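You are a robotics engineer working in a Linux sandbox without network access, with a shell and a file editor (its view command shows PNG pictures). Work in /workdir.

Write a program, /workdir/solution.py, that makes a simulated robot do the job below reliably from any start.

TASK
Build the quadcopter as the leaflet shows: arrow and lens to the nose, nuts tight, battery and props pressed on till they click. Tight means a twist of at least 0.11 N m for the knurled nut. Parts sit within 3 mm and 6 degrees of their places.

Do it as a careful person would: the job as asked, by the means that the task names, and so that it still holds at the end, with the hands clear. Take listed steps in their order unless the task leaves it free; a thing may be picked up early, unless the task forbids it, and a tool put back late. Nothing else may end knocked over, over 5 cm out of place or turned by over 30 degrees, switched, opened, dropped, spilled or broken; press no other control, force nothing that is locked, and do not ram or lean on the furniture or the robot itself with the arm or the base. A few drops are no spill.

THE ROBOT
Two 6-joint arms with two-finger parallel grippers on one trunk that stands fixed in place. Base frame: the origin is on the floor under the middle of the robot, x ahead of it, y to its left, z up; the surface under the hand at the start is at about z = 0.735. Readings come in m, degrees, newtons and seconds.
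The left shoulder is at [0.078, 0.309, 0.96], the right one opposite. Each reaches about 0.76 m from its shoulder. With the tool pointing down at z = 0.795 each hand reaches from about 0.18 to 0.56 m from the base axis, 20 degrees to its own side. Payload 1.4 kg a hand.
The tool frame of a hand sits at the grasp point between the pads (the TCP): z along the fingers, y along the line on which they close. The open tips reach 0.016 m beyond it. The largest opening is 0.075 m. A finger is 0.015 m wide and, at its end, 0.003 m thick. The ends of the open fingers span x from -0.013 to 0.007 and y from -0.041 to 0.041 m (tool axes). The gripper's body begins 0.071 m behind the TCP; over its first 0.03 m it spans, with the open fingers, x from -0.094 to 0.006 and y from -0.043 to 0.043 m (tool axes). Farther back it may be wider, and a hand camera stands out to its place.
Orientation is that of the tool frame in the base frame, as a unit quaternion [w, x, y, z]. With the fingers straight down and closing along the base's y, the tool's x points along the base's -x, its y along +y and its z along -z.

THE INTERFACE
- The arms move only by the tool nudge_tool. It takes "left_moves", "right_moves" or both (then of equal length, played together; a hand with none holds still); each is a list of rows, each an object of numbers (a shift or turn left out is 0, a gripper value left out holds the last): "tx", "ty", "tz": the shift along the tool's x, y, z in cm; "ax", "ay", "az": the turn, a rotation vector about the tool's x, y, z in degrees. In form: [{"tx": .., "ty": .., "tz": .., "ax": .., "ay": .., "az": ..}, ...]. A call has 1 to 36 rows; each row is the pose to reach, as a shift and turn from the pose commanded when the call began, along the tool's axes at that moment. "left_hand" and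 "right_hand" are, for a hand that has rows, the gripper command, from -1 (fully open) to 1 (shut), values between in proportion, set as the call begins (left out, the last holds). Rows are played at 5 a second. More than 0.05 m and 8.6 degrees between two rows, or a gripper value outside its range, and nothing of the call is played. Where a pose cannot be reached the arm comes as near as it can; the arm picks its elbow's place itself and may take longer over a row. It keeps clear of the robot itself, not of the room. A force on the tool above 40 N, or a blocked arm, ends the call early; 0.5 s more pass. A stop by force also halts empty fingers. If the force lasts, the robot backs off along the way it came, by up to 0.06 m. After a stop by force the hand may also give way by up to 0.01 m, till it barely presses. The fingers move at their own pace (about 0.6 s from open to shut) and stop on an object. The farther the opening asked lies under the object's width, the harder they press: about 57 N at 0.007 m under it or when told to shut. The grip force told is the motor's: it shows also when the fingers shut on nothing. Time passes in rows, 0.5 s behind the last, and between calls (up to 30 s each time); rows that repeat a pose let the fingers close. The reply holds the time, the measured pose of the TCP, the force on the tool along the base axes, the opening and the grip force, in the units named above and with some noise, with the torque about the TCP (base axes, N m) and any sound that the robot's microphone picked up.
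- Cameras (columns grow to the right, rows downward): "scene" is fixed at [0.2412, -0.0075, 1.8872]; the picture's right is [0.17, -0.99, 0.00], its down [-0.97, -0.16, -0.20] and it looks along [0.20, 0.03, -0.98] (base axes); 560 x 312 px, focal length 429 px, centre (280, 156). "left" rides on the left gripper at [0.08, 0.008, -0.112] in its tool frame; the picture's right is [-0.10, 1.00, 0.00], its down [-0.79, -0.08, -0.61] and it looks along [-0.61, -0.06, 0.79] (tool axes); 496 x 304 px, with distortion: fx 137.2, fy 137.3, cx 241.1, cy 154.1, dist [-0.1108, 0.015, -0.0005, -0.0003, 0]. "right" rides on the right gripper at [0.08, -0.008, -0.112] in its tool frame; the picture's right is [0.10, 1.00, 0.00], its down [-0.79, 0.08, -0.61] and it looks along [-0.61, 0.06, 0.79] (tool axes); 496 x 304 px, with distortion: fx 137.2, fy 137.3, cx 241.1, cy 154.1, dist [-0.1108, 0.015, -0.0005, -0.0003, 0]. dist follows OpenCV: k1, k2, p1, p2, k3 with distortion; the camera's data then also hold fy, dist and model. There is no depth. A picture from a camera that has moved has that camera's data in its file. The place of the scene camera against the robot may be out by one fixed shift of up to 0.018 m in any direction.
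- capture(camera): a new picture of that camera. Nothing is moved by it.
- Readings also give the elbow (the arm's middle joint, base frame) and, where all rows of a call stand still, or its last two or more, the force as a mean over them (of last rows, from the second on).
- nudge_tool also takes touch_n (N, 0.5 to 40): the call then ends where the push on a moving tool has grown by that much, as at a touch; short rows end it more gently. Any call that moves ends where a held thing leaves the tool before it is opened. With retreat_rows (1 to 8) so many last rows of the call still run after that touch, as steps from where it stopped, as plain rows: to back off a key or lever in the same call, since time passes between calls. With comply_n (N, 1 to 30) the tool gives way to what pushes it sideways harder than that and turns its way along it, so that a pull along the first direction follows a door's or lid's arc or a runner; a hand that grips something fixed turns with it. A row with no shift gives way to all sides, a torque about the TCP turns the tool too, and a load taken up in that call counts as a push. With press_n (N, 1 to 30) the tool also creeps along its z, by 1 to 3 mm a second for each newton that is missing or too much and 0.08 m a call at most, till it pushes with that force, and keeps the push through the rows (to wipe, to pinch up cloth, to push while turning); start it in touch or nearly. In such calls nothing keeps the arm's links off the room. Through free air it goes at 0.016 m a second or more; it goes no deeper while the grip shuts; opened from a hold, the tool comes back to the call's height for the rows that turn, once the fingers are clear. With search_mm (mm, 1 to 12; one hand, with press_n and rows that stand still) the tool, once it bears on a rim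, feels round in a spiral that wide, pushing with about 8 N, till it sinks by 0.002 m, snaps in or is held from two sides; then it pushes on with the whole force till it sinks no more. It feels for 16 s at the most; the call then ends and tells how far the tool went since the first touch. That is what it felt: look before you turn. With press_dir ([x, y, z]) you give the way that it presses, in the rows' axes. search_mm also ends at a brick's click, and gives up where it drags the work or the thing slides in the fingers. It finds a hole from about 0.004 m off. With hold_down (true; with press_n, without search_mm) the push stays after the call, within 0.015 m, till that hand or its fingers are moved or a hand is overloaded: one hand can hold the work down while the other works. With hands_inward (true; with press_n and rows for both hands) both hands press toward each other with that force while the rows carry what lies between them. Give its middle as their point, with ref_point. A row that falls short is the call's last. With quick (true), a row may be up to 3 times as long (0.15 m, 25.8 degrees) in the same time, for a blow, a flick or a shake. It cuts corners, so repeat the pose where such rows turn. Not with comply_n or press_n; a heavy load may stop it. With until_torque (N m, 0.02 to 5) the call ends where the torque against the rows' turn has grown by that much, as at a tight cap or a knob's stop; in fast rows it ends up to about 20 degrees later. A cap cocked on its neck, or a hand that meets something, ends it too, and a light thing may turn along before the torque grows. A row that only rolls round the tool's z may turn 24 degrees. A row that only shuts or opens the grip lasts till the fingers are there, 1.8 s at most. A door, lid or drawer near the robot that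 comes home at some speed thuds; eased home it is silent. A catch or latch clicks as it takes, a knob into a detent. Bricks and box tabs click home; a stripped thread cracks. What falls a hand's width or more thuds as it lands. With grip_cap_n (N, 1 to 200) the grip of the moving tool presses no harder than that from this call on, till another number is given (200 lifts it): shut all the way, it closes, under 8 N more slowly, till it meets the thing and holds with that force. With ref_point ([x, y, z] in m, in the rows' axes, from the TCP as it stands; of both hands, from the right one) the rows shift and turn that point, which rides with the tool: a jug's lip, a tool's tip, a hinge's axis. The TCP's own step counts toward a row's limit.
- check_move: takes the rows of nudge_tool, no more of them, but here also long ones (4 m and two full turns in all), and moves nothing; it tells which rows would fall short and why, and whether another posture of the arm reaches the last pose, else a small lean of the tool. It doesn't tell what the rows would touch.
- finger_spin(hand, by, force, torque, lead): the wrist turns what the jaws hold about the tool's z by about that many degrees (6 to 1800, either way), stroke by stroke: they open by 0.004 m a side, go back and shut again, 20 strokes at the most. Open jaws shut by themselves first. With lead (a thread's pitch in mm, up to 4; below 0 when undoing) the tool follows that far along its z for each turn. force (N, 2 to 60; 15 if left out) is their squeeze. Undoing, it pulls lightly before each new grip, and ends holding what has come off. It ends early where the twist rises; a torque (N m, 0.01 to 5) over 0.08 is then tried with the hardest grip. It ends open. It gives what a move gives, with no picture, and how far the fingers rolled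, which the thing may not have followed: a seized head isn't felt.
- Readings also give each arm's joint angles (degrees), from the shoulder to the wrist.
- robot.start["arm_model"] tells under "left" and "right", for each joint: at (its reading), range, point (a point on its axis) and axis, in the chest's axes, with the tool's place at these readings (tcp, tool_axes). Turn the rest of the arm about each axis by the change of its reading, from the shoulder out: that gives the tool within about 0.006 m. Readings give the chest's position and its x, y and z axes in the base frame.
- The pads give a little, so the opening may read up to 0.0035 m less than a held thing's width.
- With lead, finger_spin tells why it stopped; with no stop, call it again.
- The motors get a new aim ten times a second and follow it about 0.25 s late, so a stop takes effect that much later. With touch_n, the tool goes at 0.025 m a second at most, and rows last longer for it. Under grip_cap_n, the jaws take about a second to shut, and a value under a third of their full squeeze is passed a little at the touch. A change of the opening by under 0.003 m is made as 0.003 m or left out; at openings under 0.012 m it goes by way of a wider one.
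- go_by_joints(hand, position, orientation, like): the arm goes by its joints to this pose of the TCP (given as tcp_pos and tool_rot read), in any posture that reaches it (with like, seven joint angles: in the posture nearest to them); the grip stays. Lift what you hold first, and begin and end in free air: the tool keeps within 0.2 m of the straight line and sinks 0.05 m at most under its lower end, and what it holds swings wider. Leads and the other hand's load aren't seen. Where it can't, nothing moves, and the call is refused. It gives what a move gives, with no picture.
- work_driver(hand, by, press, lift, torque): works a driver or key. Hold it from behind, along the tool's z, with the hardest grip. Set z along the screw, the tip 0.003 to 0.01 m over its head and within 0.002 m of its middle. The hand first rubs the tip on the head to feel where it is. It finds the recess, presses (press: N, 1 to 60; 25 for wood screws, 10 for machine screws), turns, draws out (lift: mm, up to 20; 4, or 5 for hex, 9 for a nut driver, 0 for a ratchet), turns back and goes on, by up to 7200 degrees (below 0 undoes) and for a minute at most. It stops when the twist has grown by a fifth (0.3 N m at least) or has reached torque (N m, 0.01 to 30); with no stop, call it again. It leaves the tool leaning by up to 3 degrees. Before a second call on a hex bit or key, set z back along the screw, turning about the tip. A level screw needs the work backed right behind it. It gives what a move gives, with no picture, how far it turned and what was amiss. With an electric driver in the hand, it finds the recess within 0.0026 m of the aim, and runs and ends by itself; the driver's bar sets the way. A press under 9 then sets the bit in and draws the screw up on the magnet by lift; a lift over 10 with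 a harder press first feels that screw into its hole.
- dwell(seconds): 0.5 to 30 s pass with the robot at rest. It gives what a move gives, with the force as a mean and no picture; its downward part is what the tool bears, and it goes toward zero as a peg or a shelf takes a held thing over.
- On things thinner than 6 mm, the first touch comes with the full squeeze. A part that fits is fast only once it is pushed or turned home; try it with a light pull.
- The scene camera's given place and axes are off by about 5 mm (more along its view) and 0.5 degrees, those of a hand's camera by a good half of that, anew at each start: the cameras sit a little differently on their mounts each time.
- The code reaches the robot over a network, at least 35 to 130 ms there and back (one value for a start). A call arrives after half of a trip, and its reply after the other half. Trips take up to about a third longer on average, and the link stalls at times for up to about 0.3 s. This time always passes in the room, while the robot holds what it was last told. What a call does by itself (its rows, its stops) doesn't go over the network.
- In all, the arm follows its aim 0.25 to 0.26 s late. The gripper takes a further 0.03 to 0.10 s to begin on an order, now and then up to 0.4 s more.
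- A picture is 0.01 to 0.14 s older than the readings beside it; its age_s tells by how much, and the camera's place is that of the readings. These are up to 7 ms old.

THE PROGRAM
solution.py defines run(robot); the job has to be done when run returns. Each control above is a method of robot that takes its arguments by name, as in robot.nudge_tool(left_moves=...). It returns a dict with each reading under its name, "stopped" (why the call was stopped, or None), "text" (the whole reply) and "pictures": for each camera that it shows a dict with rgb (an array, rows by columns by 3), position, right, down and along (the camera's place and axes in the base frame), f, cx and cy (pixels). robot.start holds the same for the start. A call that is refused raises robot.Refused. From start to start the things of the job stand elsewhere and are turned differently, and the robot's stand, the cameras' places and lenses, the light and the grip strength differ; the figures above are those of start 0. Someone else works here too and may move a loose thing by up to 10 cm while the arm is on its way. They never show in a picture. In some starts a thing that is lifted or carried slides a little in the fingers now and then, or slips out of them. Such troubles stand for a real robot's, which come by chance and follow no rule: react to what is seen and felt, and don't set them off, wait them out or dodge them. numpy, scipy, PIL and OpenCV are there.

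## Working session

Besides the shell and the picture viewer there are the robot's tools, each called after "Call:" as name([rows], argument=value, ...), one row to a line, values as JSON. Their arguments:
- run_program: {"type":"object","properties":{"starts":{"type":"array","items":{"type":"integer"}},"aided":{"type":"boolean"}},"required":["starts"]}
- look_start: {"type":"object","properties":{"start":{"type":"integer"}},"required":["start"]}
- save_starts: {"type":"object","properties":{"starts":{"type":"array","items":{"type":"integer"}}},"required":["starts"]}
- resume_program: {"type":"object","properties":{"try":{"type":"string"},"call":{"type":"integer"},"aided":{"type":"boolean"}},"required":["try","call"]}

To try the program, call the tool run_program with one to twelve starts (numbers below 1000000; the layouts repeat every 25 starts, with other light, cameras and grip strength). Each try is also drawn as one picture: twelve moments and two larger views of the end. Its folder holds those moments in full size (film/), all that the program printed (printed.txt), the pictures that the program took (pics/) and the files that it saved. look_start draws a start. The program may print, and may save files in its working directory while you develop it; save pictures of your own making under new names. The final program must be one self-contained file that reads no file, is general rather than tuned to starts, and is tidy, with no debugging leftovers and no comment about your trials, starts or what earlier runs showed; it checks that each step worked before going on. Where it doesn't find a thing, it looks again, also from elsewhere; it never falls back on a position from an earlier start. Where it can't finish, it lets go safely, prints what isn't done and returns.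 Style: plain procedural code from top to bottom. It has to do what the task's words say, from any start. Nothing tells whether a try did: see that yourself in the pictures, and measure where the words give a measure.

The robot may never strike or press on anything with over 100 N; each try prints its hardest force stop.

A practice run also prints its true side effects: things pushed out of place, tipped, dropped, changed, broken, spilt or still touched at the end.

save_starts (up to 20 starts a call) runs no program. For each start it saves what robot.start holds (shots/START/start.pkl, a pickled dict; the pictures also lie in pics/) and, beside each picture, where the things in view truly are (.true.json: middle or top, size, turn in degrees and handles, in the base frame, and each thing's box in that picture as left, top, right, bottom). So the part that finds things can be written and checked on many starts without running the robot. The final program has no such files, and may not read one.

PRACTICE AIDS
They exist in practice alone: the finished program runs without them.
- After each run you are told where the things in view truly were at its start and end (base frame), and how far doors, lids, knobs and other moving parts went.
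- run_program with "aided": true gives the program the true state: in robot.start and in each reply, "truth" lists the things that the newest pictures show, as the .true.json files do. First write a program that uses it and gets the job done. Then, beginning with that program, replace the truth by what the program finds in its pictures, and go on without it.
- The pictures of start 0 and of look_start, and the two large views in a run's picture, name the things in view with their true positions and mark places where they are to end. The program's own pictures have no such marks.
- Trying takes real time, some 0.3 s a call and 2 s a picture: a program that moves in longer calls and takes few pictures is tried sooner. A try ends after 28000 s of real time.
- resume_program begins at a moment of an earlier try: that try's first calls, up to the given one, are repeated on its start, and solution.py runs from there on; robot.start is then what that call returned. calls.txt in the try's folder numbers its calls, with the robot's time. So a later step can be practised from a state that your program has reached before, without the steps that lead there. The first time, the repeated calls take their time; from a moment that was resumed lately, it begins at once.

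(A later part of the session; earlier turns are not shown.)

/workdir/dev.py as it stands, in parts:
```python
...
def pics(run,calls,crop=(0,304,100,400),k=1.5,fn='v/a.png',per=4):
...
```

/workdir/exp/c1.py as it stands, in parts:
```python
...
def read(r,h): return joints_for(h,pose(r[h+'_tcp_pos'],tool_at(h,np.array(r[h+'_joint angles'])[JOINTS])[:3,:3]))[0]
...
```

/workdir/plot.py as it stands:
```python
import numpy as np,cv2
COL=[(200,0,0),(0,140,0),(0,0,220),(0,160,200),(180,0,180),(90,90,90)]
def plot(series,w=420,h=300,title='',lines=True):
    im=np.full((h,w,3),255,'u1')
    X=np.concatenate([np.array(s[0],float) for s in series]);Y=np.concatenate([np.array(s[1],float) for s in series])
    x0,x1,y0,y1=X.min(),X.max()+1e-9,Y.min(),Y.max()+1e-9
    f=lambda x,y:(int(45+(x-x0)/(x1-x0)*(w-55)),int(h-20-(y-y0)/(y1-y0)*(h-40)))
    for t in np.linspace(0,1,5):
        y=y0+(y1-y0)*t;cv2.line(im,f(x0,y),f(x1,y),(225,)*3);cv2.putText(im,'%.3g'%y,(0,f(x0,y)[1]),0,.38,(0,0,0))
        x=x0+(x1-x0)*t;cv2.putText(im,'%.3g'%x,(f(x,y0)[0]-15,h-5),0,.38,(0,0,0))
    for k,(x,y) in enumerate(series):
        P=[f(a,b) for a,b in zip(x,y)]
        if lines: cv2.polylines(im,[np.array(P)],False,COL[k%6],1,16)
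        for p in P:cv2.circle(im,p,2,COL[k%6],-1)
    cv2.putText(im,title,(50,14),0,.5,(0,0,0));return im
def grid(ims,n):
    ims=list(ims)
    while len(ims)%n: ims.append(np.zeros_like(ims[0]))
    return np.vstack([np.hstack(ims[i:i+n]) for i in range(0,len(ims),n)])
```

View /workdir/v/a.png

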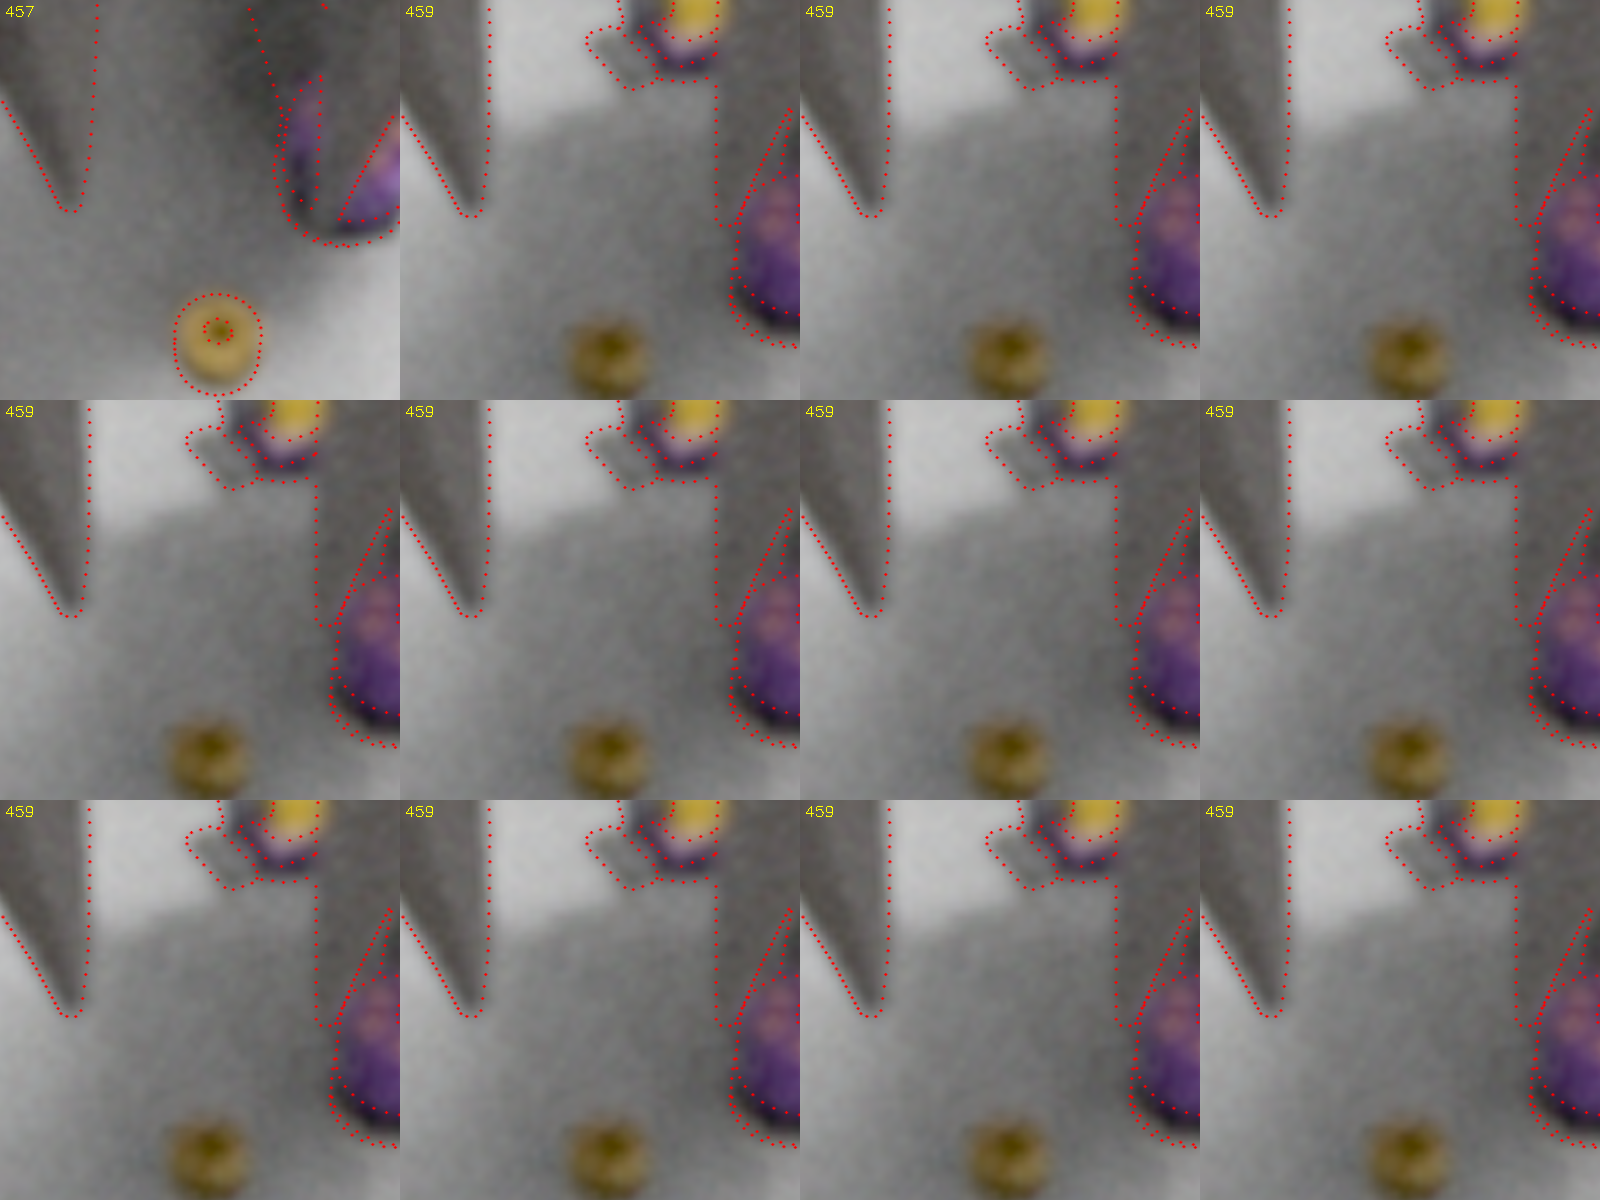

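```bash
cd /workdir; python3 - <<'E'
exec(open('dev.py').read())
pics('021_start102',[463,465,467,469,472,474,482,593,603,608,611,621],crop=(130,230,185,295),k=2.4,per=6)
E
```

```text
(no output)
```

View /workdir/v/a.png

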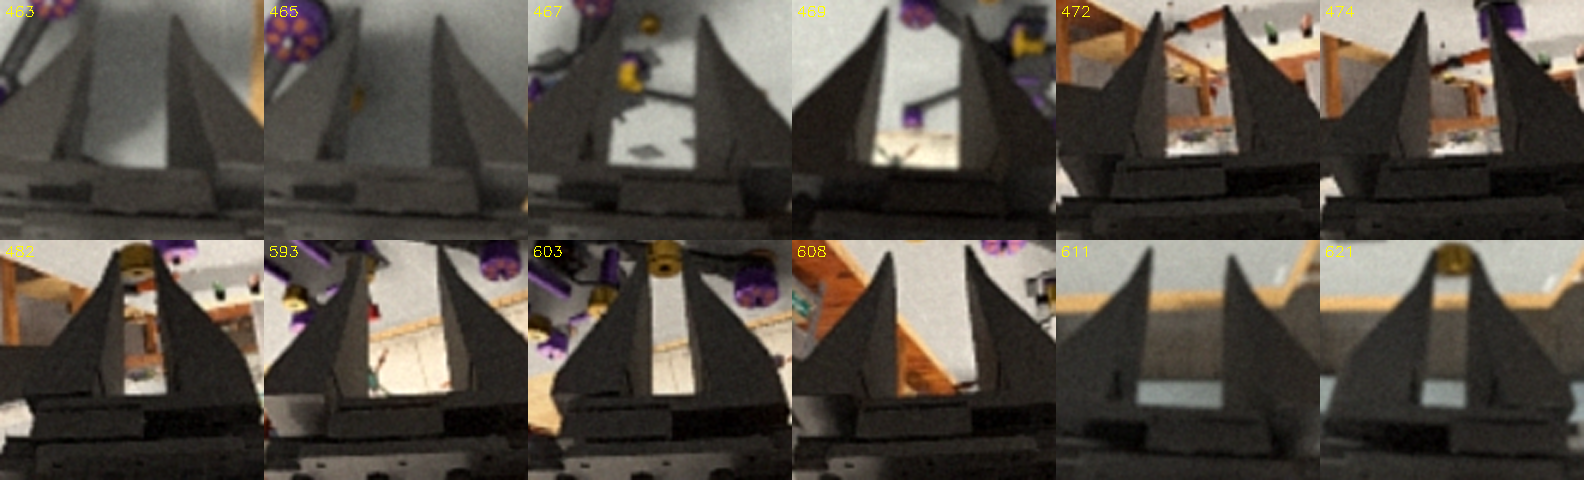

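```bash
cd /workdir && wc -l src/*.py && cat src/a_math.py src/b_solid.py src/c_parts.py
```

```text
    75 src/a_math.py
    95 src/b_solid.py
   102 src/c_parts.py
   110 src/d_cam.py
    73 src/e_arm.py
   181 src/f_belief.py
   167 src/g_see.py
   128 src/h_room.py
   186 src/i_move.py
   177 src/j_find.py
   152 src/k_spot.py
   245 src/l_plan.py
   277 src/m_skill.py
   161 src/n_fix.py
   136 src/o_job.py
  2265 total
import copy

import cv2
import numpy as np
from scipy import fft
from scipy.optimize import linprog
from scipy.spatial.transform import Rotation

# ---------------------------------------------------------------- poses

MM = 0.001
UP = np.array([0.0, 0.0, 1.0])


def unit(v):
    v = np.asarray(v, float)
    return v / (np.linalg.norm(v, axis=-1, keepdims=True) + 1e-12)


def turn(axis, degrees):
    """Rotation matrices about a coordinate axis (0, 1 or 2)."""
    a = np.radians(np.asarray(degrees, float))
    R = np.zeros(a.shape + (3, 3))
    i, j = (axis + 1) % 3, (axis + 2) % 3
    R[..., axis, axis] = 1
    R[..., i, i] = R[..., j, j] = np.cos(a)
    R[..., j, i] = np.sin(a)
    R[..., i, j] = -np.sin(a)
    return R


def pose(p=(0, 0, 0), R=np.eye(3)):
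    p, R = np.asarray(p, float), np.asarray(R, float)
    T = np.zeros(np.broadcast_shapes(p.shape[:-1], R.shape[:-2]) + (4, 4))
    T[..., :3, :3], T[..., :3, 3], T[..., 3, 3] = R, p, 1
    return T


def inverse(T):
    R = np.swapaxes(T[..., :3, :3], -1, -2)
    return pose(-(R @ T[..., :3, 3:])[..., 0], R)


def carry(T, points):
    """Points (n, 3) moved by one pose or by a stack of poses."""
    return points @ np.swapaxes(T[..., :3, :3], -1, -2) + T[..., None, :3, 3]


def shifted(T, step):
    return pose(T[..., :3, 3] + step, T[..., :3, :3])


def nudged(T, twist):
    """T shifted and turned about its own origin, both in the outer axes."""
    return pose(T[:3, 3] + twist[:3], Rotation.from_rotvec(twist[3:]).as_matrix() @ T[:3, :3])


def twist_between(A, B):
    return np.r_[B[:3, 3] - A[:3, 3], Rotation.from_matrix(B[:3, :3] @ A[:3, :3].T).as_rotvec()]


def gap_between(A, B):
    """Distance in mm and angle in degrees."""
    twist = twist_between(A, B)
    return np.linalg.norm(twist[:3]) / MM, np.degrees(np.linalg.norm(twist[3:]))


def heading(v):
    return np.degrees(np.arctan2(v[..., 1], v[..., 0]))


def lean(T):
    return np.degrees(np.arccos(np.clip(T[..., 2, 2], -1, 1)))


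# ---------------------------------------------------------------- shapes made of convex solids

COLOURS = {
    'mat': (1, 1, 1), 'wood': (1.15, .94, .65), 'cork': (1.15, .81, .48), 'dark': (.3, .3, .3), 'grey': (.5, .5, .5),
    'silver': (.9, .9, .9), 'white': (1.15, 1.15, 1.15), 'purple': (.36, .2, .5), 'red': (1.05, .3, .25),
    'blue': (.3, .5, .9), 'yellow': (.8, .62, .15), 'brass': (.65, .5, .17), 'teal': (.22, .52, .5),
    'green': (.23, .48, .21), 'orange': (1.25, .65, .24), 'hand': (.3, .3, .3), 'none': (1, 1, 1)}
COLOUR_ID = {name: i for i, name in enumerate(COLOURS)}
PALETTE = np.array(list(COLOURS.values()), float)


def loft(colour, low, z0, high, z1, at=np.eye(4)):
    """A convex solid between two outlines (mm, anticlockwise)."""
    low, high = np.array(low, float), np.array(high, float)
    points = np.r_[np.c_[low, np.full(len(low), z0)], np.c_[high, np.full(len(high), z1)]]
    return colour, carry(at, points) * MM


def slab(colour, outline, z0, z1, at=np.eye(4)):
    return loft(colour, outline, z0, outline, z1, at)


def oblong(x0, x1, y0, y1):
    return [(x0, y0), (x1, y0), (x1, y1), (x0, y1)]


def mirrored(half):
    """An outline from its half at positive y, given with x rising."""
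    return [(x, -y) for x, y in half] + [(x, y) for x, y in half[::-1]]


def ring(x, y, r, n=16):
    a = np.arange(n) * 2 * np.pi / n
    r = r / np.cos(np.pi / n) ** (2 / 3)
    return np.c_[x + r * np.cos(a), y + r * np.sin(a)]


def rod(colour, x, y, r, z0, z1, top=None, at=np.eye(4)):
    n = 16 if r > 3 else 8
    return loft(colour, ring(x, y, r, n), z0, ring(x, y, top or r, n), z1, at)


def make_shape(solids):
    """Corner points, face planes and edges of a list of solids."""
    planes = np.zeros((len(solids), 18, 4))
    planes[..., 3] = -1
    edges, spans, count = [], [], 0
    for s, (_, v) in enumerate(solids):
        n = len(v) // 2
        for f, face in enumerate([[i, (i + 1) % n, n + (i + 1) % n, n + i] for i in range(n)]
                                 + [list(range(n)), list(range(n, 2 * n))]):
            centre = v[face].mean(0)
            normal = unit(np.cross(v[face] - centre, np.roll(v[face], -1, 0) - centre).sum(0) * 1e6)
            normal *= np.sign(normal @ (centre - v.mean(0)))
            planes[s, f] = np.r_[normal, -normal @ centre]
        for i in range(n):
            j = (i + 1) % n
            edges += [(count + a, count + b, s, f, g) for a, b, f, g in
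                      ((i, j, i, n), (n + i, n + j, i, n + 1), (j, n + j, i, j))]
        spans.append(slice(count, count + 2 * n))
        count += 2 * n
    points = np.concatenate([v for _, v in solids])
    centres = np.array([v.mean(0) for _, v in solids])
    middle = (points.min(0) + points.max(0)) / 2
    return {'points': points, 'planes': planes, 'edges': np.array(edges), 'centres': centres, 'spans': spans,
            'radii': np.array([np.linalg.norm(v - v.mean(0), axis=1).max() for _, v in solids]),
            'colour': np.array([COLOUR_ID[c] for c, _ in solids]),
            'middle': middle, 'radius': np.linalg.norm(points - middle, axis=1).max()}


def cast(scene, origin, rays):
    """For unit rays: distance to the first solid met, its thing's number in the scene, its number and colour."""
    depth = np.full(len(rays), 9.0)
    thing, solid = np.full(len(rays), -1), np.full(len(rays), -1)
    colour = np.full(len(rays), COLOUR_ID['none'])
    for k, (shape, T) in enumerate(scene):
        o, d = (origin - T[:3, 3]) @ T[:3, :3], rays @ T[:3, :3]
        to = shape['middle'] - o
        near = np.nonzero(to @ to - np.maximum(d @ to, 0) ** 2 < shape['radius'] ** 2)[0]
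        to = shape['centres'] - o
        i, s = np.nonzero((to * to).sum(1) - np.maximum(d[near] @ to.T, 0) ** 2 < shape['radii'] ** 2)
        if not len(i):
            continue
        i, planes = near[i], shape['planes']
        height = (planes[..., :3] @ o + planes[..., 3])[s]
        slope = np.einsum('nfk,nk->nf', planes[s, :, :3], d[i]) + 1e-12
        t = -height / slope
        enter, leave = np.where(slope < 0, t, 0).max(1), np.where(slope > 0, t, 9).min(1)
        hit = np.nonzero((enter < leave) & (enter > 0) & (enter < depth[i]))[0]
        hit = hit[np.argsort(-enter[hit])]
        i, s = i[hit], s[hit]
        depth[i], thing[i], solid[i], colour[i] = enter[hit], k, s, shape['colour'][s]
    return depth, thing, solid, colour


# ---------------------------------------------------------------- the kit, measured in mm

QUARTERS = [pose(R=turn(2, a)) for a in (0, 90, 180, 270)]
STUD, POST, MOTOR = 29, 15.25, 95
STUD_TOP, POST_TOP, SHAFT_TOP = 49.5, 30.5, 34
ARM_LENGTH, HOLE_PITCH = 93.35, 19.43


def bevelled(colour, x, y, height, c):
    wide = mirrored([(-x, y - c), (c - x, y), (x - c, y), (x, y - c)])
    narrow = mirrored([(c - x, y - c - .01), (c - x + .01, y - c), (x - c - .01, y - c), (x - c, y - c - .01)])
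    return [loft(colour, narrow, 0, wide, c), slab(colour, wide, c, height - c),
            loft(colour, wide, height - c, narrow, height)]


def board_solids():
    """The project board; its frame has the origin under the quadcopter's middle, x to the tail and z up."""
    solids = [slab('mat', oblong(-213.3, 173.3, -448, 448), -1, 0),
              slab('wood', oblong(-213.3, 173.3, -448, 448), -12, -1)]
    solids += [rod('cork', MOTOR, MOTOR, 12.5, 0, 3, at=Q) for Q in QUARTERS]
    return solids + [slab('dark', oblong(x - 20, x + 20, 180, 220), 0, 5.5) for x in (-45, 40)]


def frame_solids():
    mast = pose((58.4, 0, 10.4), turn(1, 28))
    solids = [slab('dark', mirrored([(-44, 20), (-37, 37), (37, 37), (44, 18)]), 0, 3),
              slab('dark', mirrored([(43.99, 18), (67, 11.7)]), 0, 3),
              slab('dark', mirrored([(-77, 11), (-70, 17), (-43.99, 20)]), 0, 3),
              slab('purple', oblong(53, 63.8, -6.7, 6.7), 3, 10.4),
              rod('dark', 0, 0, 1.5, 0, 31.7, at=mast), rod('red', 0, 0, 5.6, 31.7, 48.2, at=mast)]
    solids += [slab('grey', oblong(*tab), 0, 4.5) for tab in
               ((-15, 15, 37.6, 47.4), (-15, 15, -47.4, -37.6), (67.5, 76.7, -12, 12), (-86.7, -77.5, -12, 12))]
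    for Q in QUARTERS:
        solids += [slab('purple', oblong(10.7, 12.8, -12.8, 12.8), 3, 9.3, pose((-59, 0, 0)) @ Q),
                   rod('silver', STUD, STUD, 2.4, 3, STUD_TOP, at=Q), rod('silver', POST, POST, 1.5, 3, POST_TOP, at=Q)]
    return solids


def arm_solids():
    return [slab('dark', mirrored([(-28.6, 5), (-25, 8), (71.6, 8)]), 0, 5),
            slab('dark', mirrored([(71.59, 8), (86.7, 14), (ARM_LENGTH, 14)]), 0, 5),
            rod('dark', ARM_LENGTH, 0, 14, 0, 9.6), rod('purple', ARM_LENGTH, 0, 13.8, 9.6, 23.3),
            rod('silver', ARM_LENGTH, 0, 2.5, 23.3, SHAFT_TOP - 3)]


def clamp_solids():
    solids = [slab('silver', oblong(-23, 23, -23, 23), 0, 3), rod('dark', 0, 0, 3.8, 3, 3.05)]
    for Q in QUARTERS:
        solids += [slab('silver', [(13.5, 22.99), (22.99, 13.5), (35.5, 26), (35.5, 35.5), (26, 35.5)], 0, 3, Q),
                   rod('dark', STUD, STUD, 2.55, 3, 3.05, at=Q), rod('dark', POST, POST, 1.8, 3, 3.05, at=Q)]
    return solids


def circuit_solids(colour, half):
    return [slab(colour, oblong(-half, half, -half, half), 2.7, 4.5)] + [
        rod('white', POST, POST, 3.5, z0, z1, at=Q) for Q in QUARTERS for z0, z1 in ((0, 2.7), (4.5, 8))]


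def deck_solids():
    solids = [slab('dark', mirrored(half), 26, 29) for half in (
        [(-16.01, 22), (16.01, 22)], [(-40, 19), (-36, 36), (-23, 36), (-16, 22)],
        [(16, 22), (23, 36), (36, 36), (44, 16)], [(-70, 13), (-39.99, 19)])]
    solids += [rod('purple', STUD, STUD, 5, 0, 26, at=Q) for Q in QUARTERS]
    for Q in QUARTERS[::2]:
        solids += [slab('purple', oblong(-13.9, 13.9, 16.8, 19), 29, 38, Q),
                   slab('purple', oblong(37, 39.3, -9.6, 9.6), 29, 33.8, Q)]
    return solids


def prop_solids(colour, pitch):
    return [rod('dark', 0, 0, 7.2, 0, 12.5), rod('dark', 0, 0, 7.2, 12.5, 17, 5.9), rod('dark', 0, 0, 5.9, 17, 20, 2.2)
            ] + [slab(colour, ring(0, 0, 1) * [31.3, 6.8], -.6, .6, Q @ pose((31.9, 0, 4.9), turn(0, pitch)))
                 for Q in QUARTERS[::2]]


def finger_solids(opening):
    sections = [(16, -4.5, 5.8, .6, 3.2), (0, -13.5, 7.4, -.6, 4.4), (-20, -24, 10.6, -1.1, 6), (-40, -38, 8, .1, 17.5)]
    solids = [slab('hand', oblong(-94, 14, -55, 55), -150, -56)]
    for s in (1, -1):
        outlines = [(oblong(x0, x1, *sorted(s * (opening / MM / 2 + y) for y in ys)), z) for z, x0, x1, *ys in sections]
        solids += [loft('dark', *outlines[i + 1], *outlines[i]) for i in range(2)]
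        solids += [loft('hand', *outlines[3], *outlines[2]), loft(
            'hand', oblong(-50, 10, *sorted(s * (opening / MM / 2 + y) for y in (0, 29))), -60, *outlines[3])]
    return solids


SHAPES = {kind: make_shape(solids) for kind, solids in {
    'board': board_solids(),
    'table': [slab('wood', oblong(-230, 400, -600, 600), -40, -12)],
    'frame': frame_solids(),
    'arm': arm_solids(),
    'clamp': clamp_solids(),
    'driver': circuit_solids('blue', 22) + [slab('dark', oblong(-10.7, 10.7, -10.7, 10.7), 4.5, 7.1)],
    'camera': bevelled('yellow', 10, 10, 23, 1.5) + [rod('dark', 0, 0, 5.8, 10, 21, at=pose((0, 0, 15), turn(1, -90)))],
    'autopilot': circuit_solids('red', 20.5) + [
        slab('dark', oblong(5.5, 14.3, -5.4, 5.4), 4.5, 6), slab('white', oblong(-2.01, 2.9, -3.1, 3.1), 4.5, 4.6),
        slab('white', mirrored([(-12.4, .05), (-2, 8.3)]), 4.5, 4.6)],
    'deck': deck_solids(),
    'nut': [rod('brass', 0, 0, 8.25, 0, 11), rod('brass', 0, 0, 8.25, 11, 12, 7.25), rod('dark', 0, 0, 2.6, 12, 12.05)],
    'battery': bevelled('teal', 36, 16, 28, 3),
    'green prop': prop_solids('green', -17.7),
    'orange prop': prop_solids('orange', 17.7)}.items()}
```

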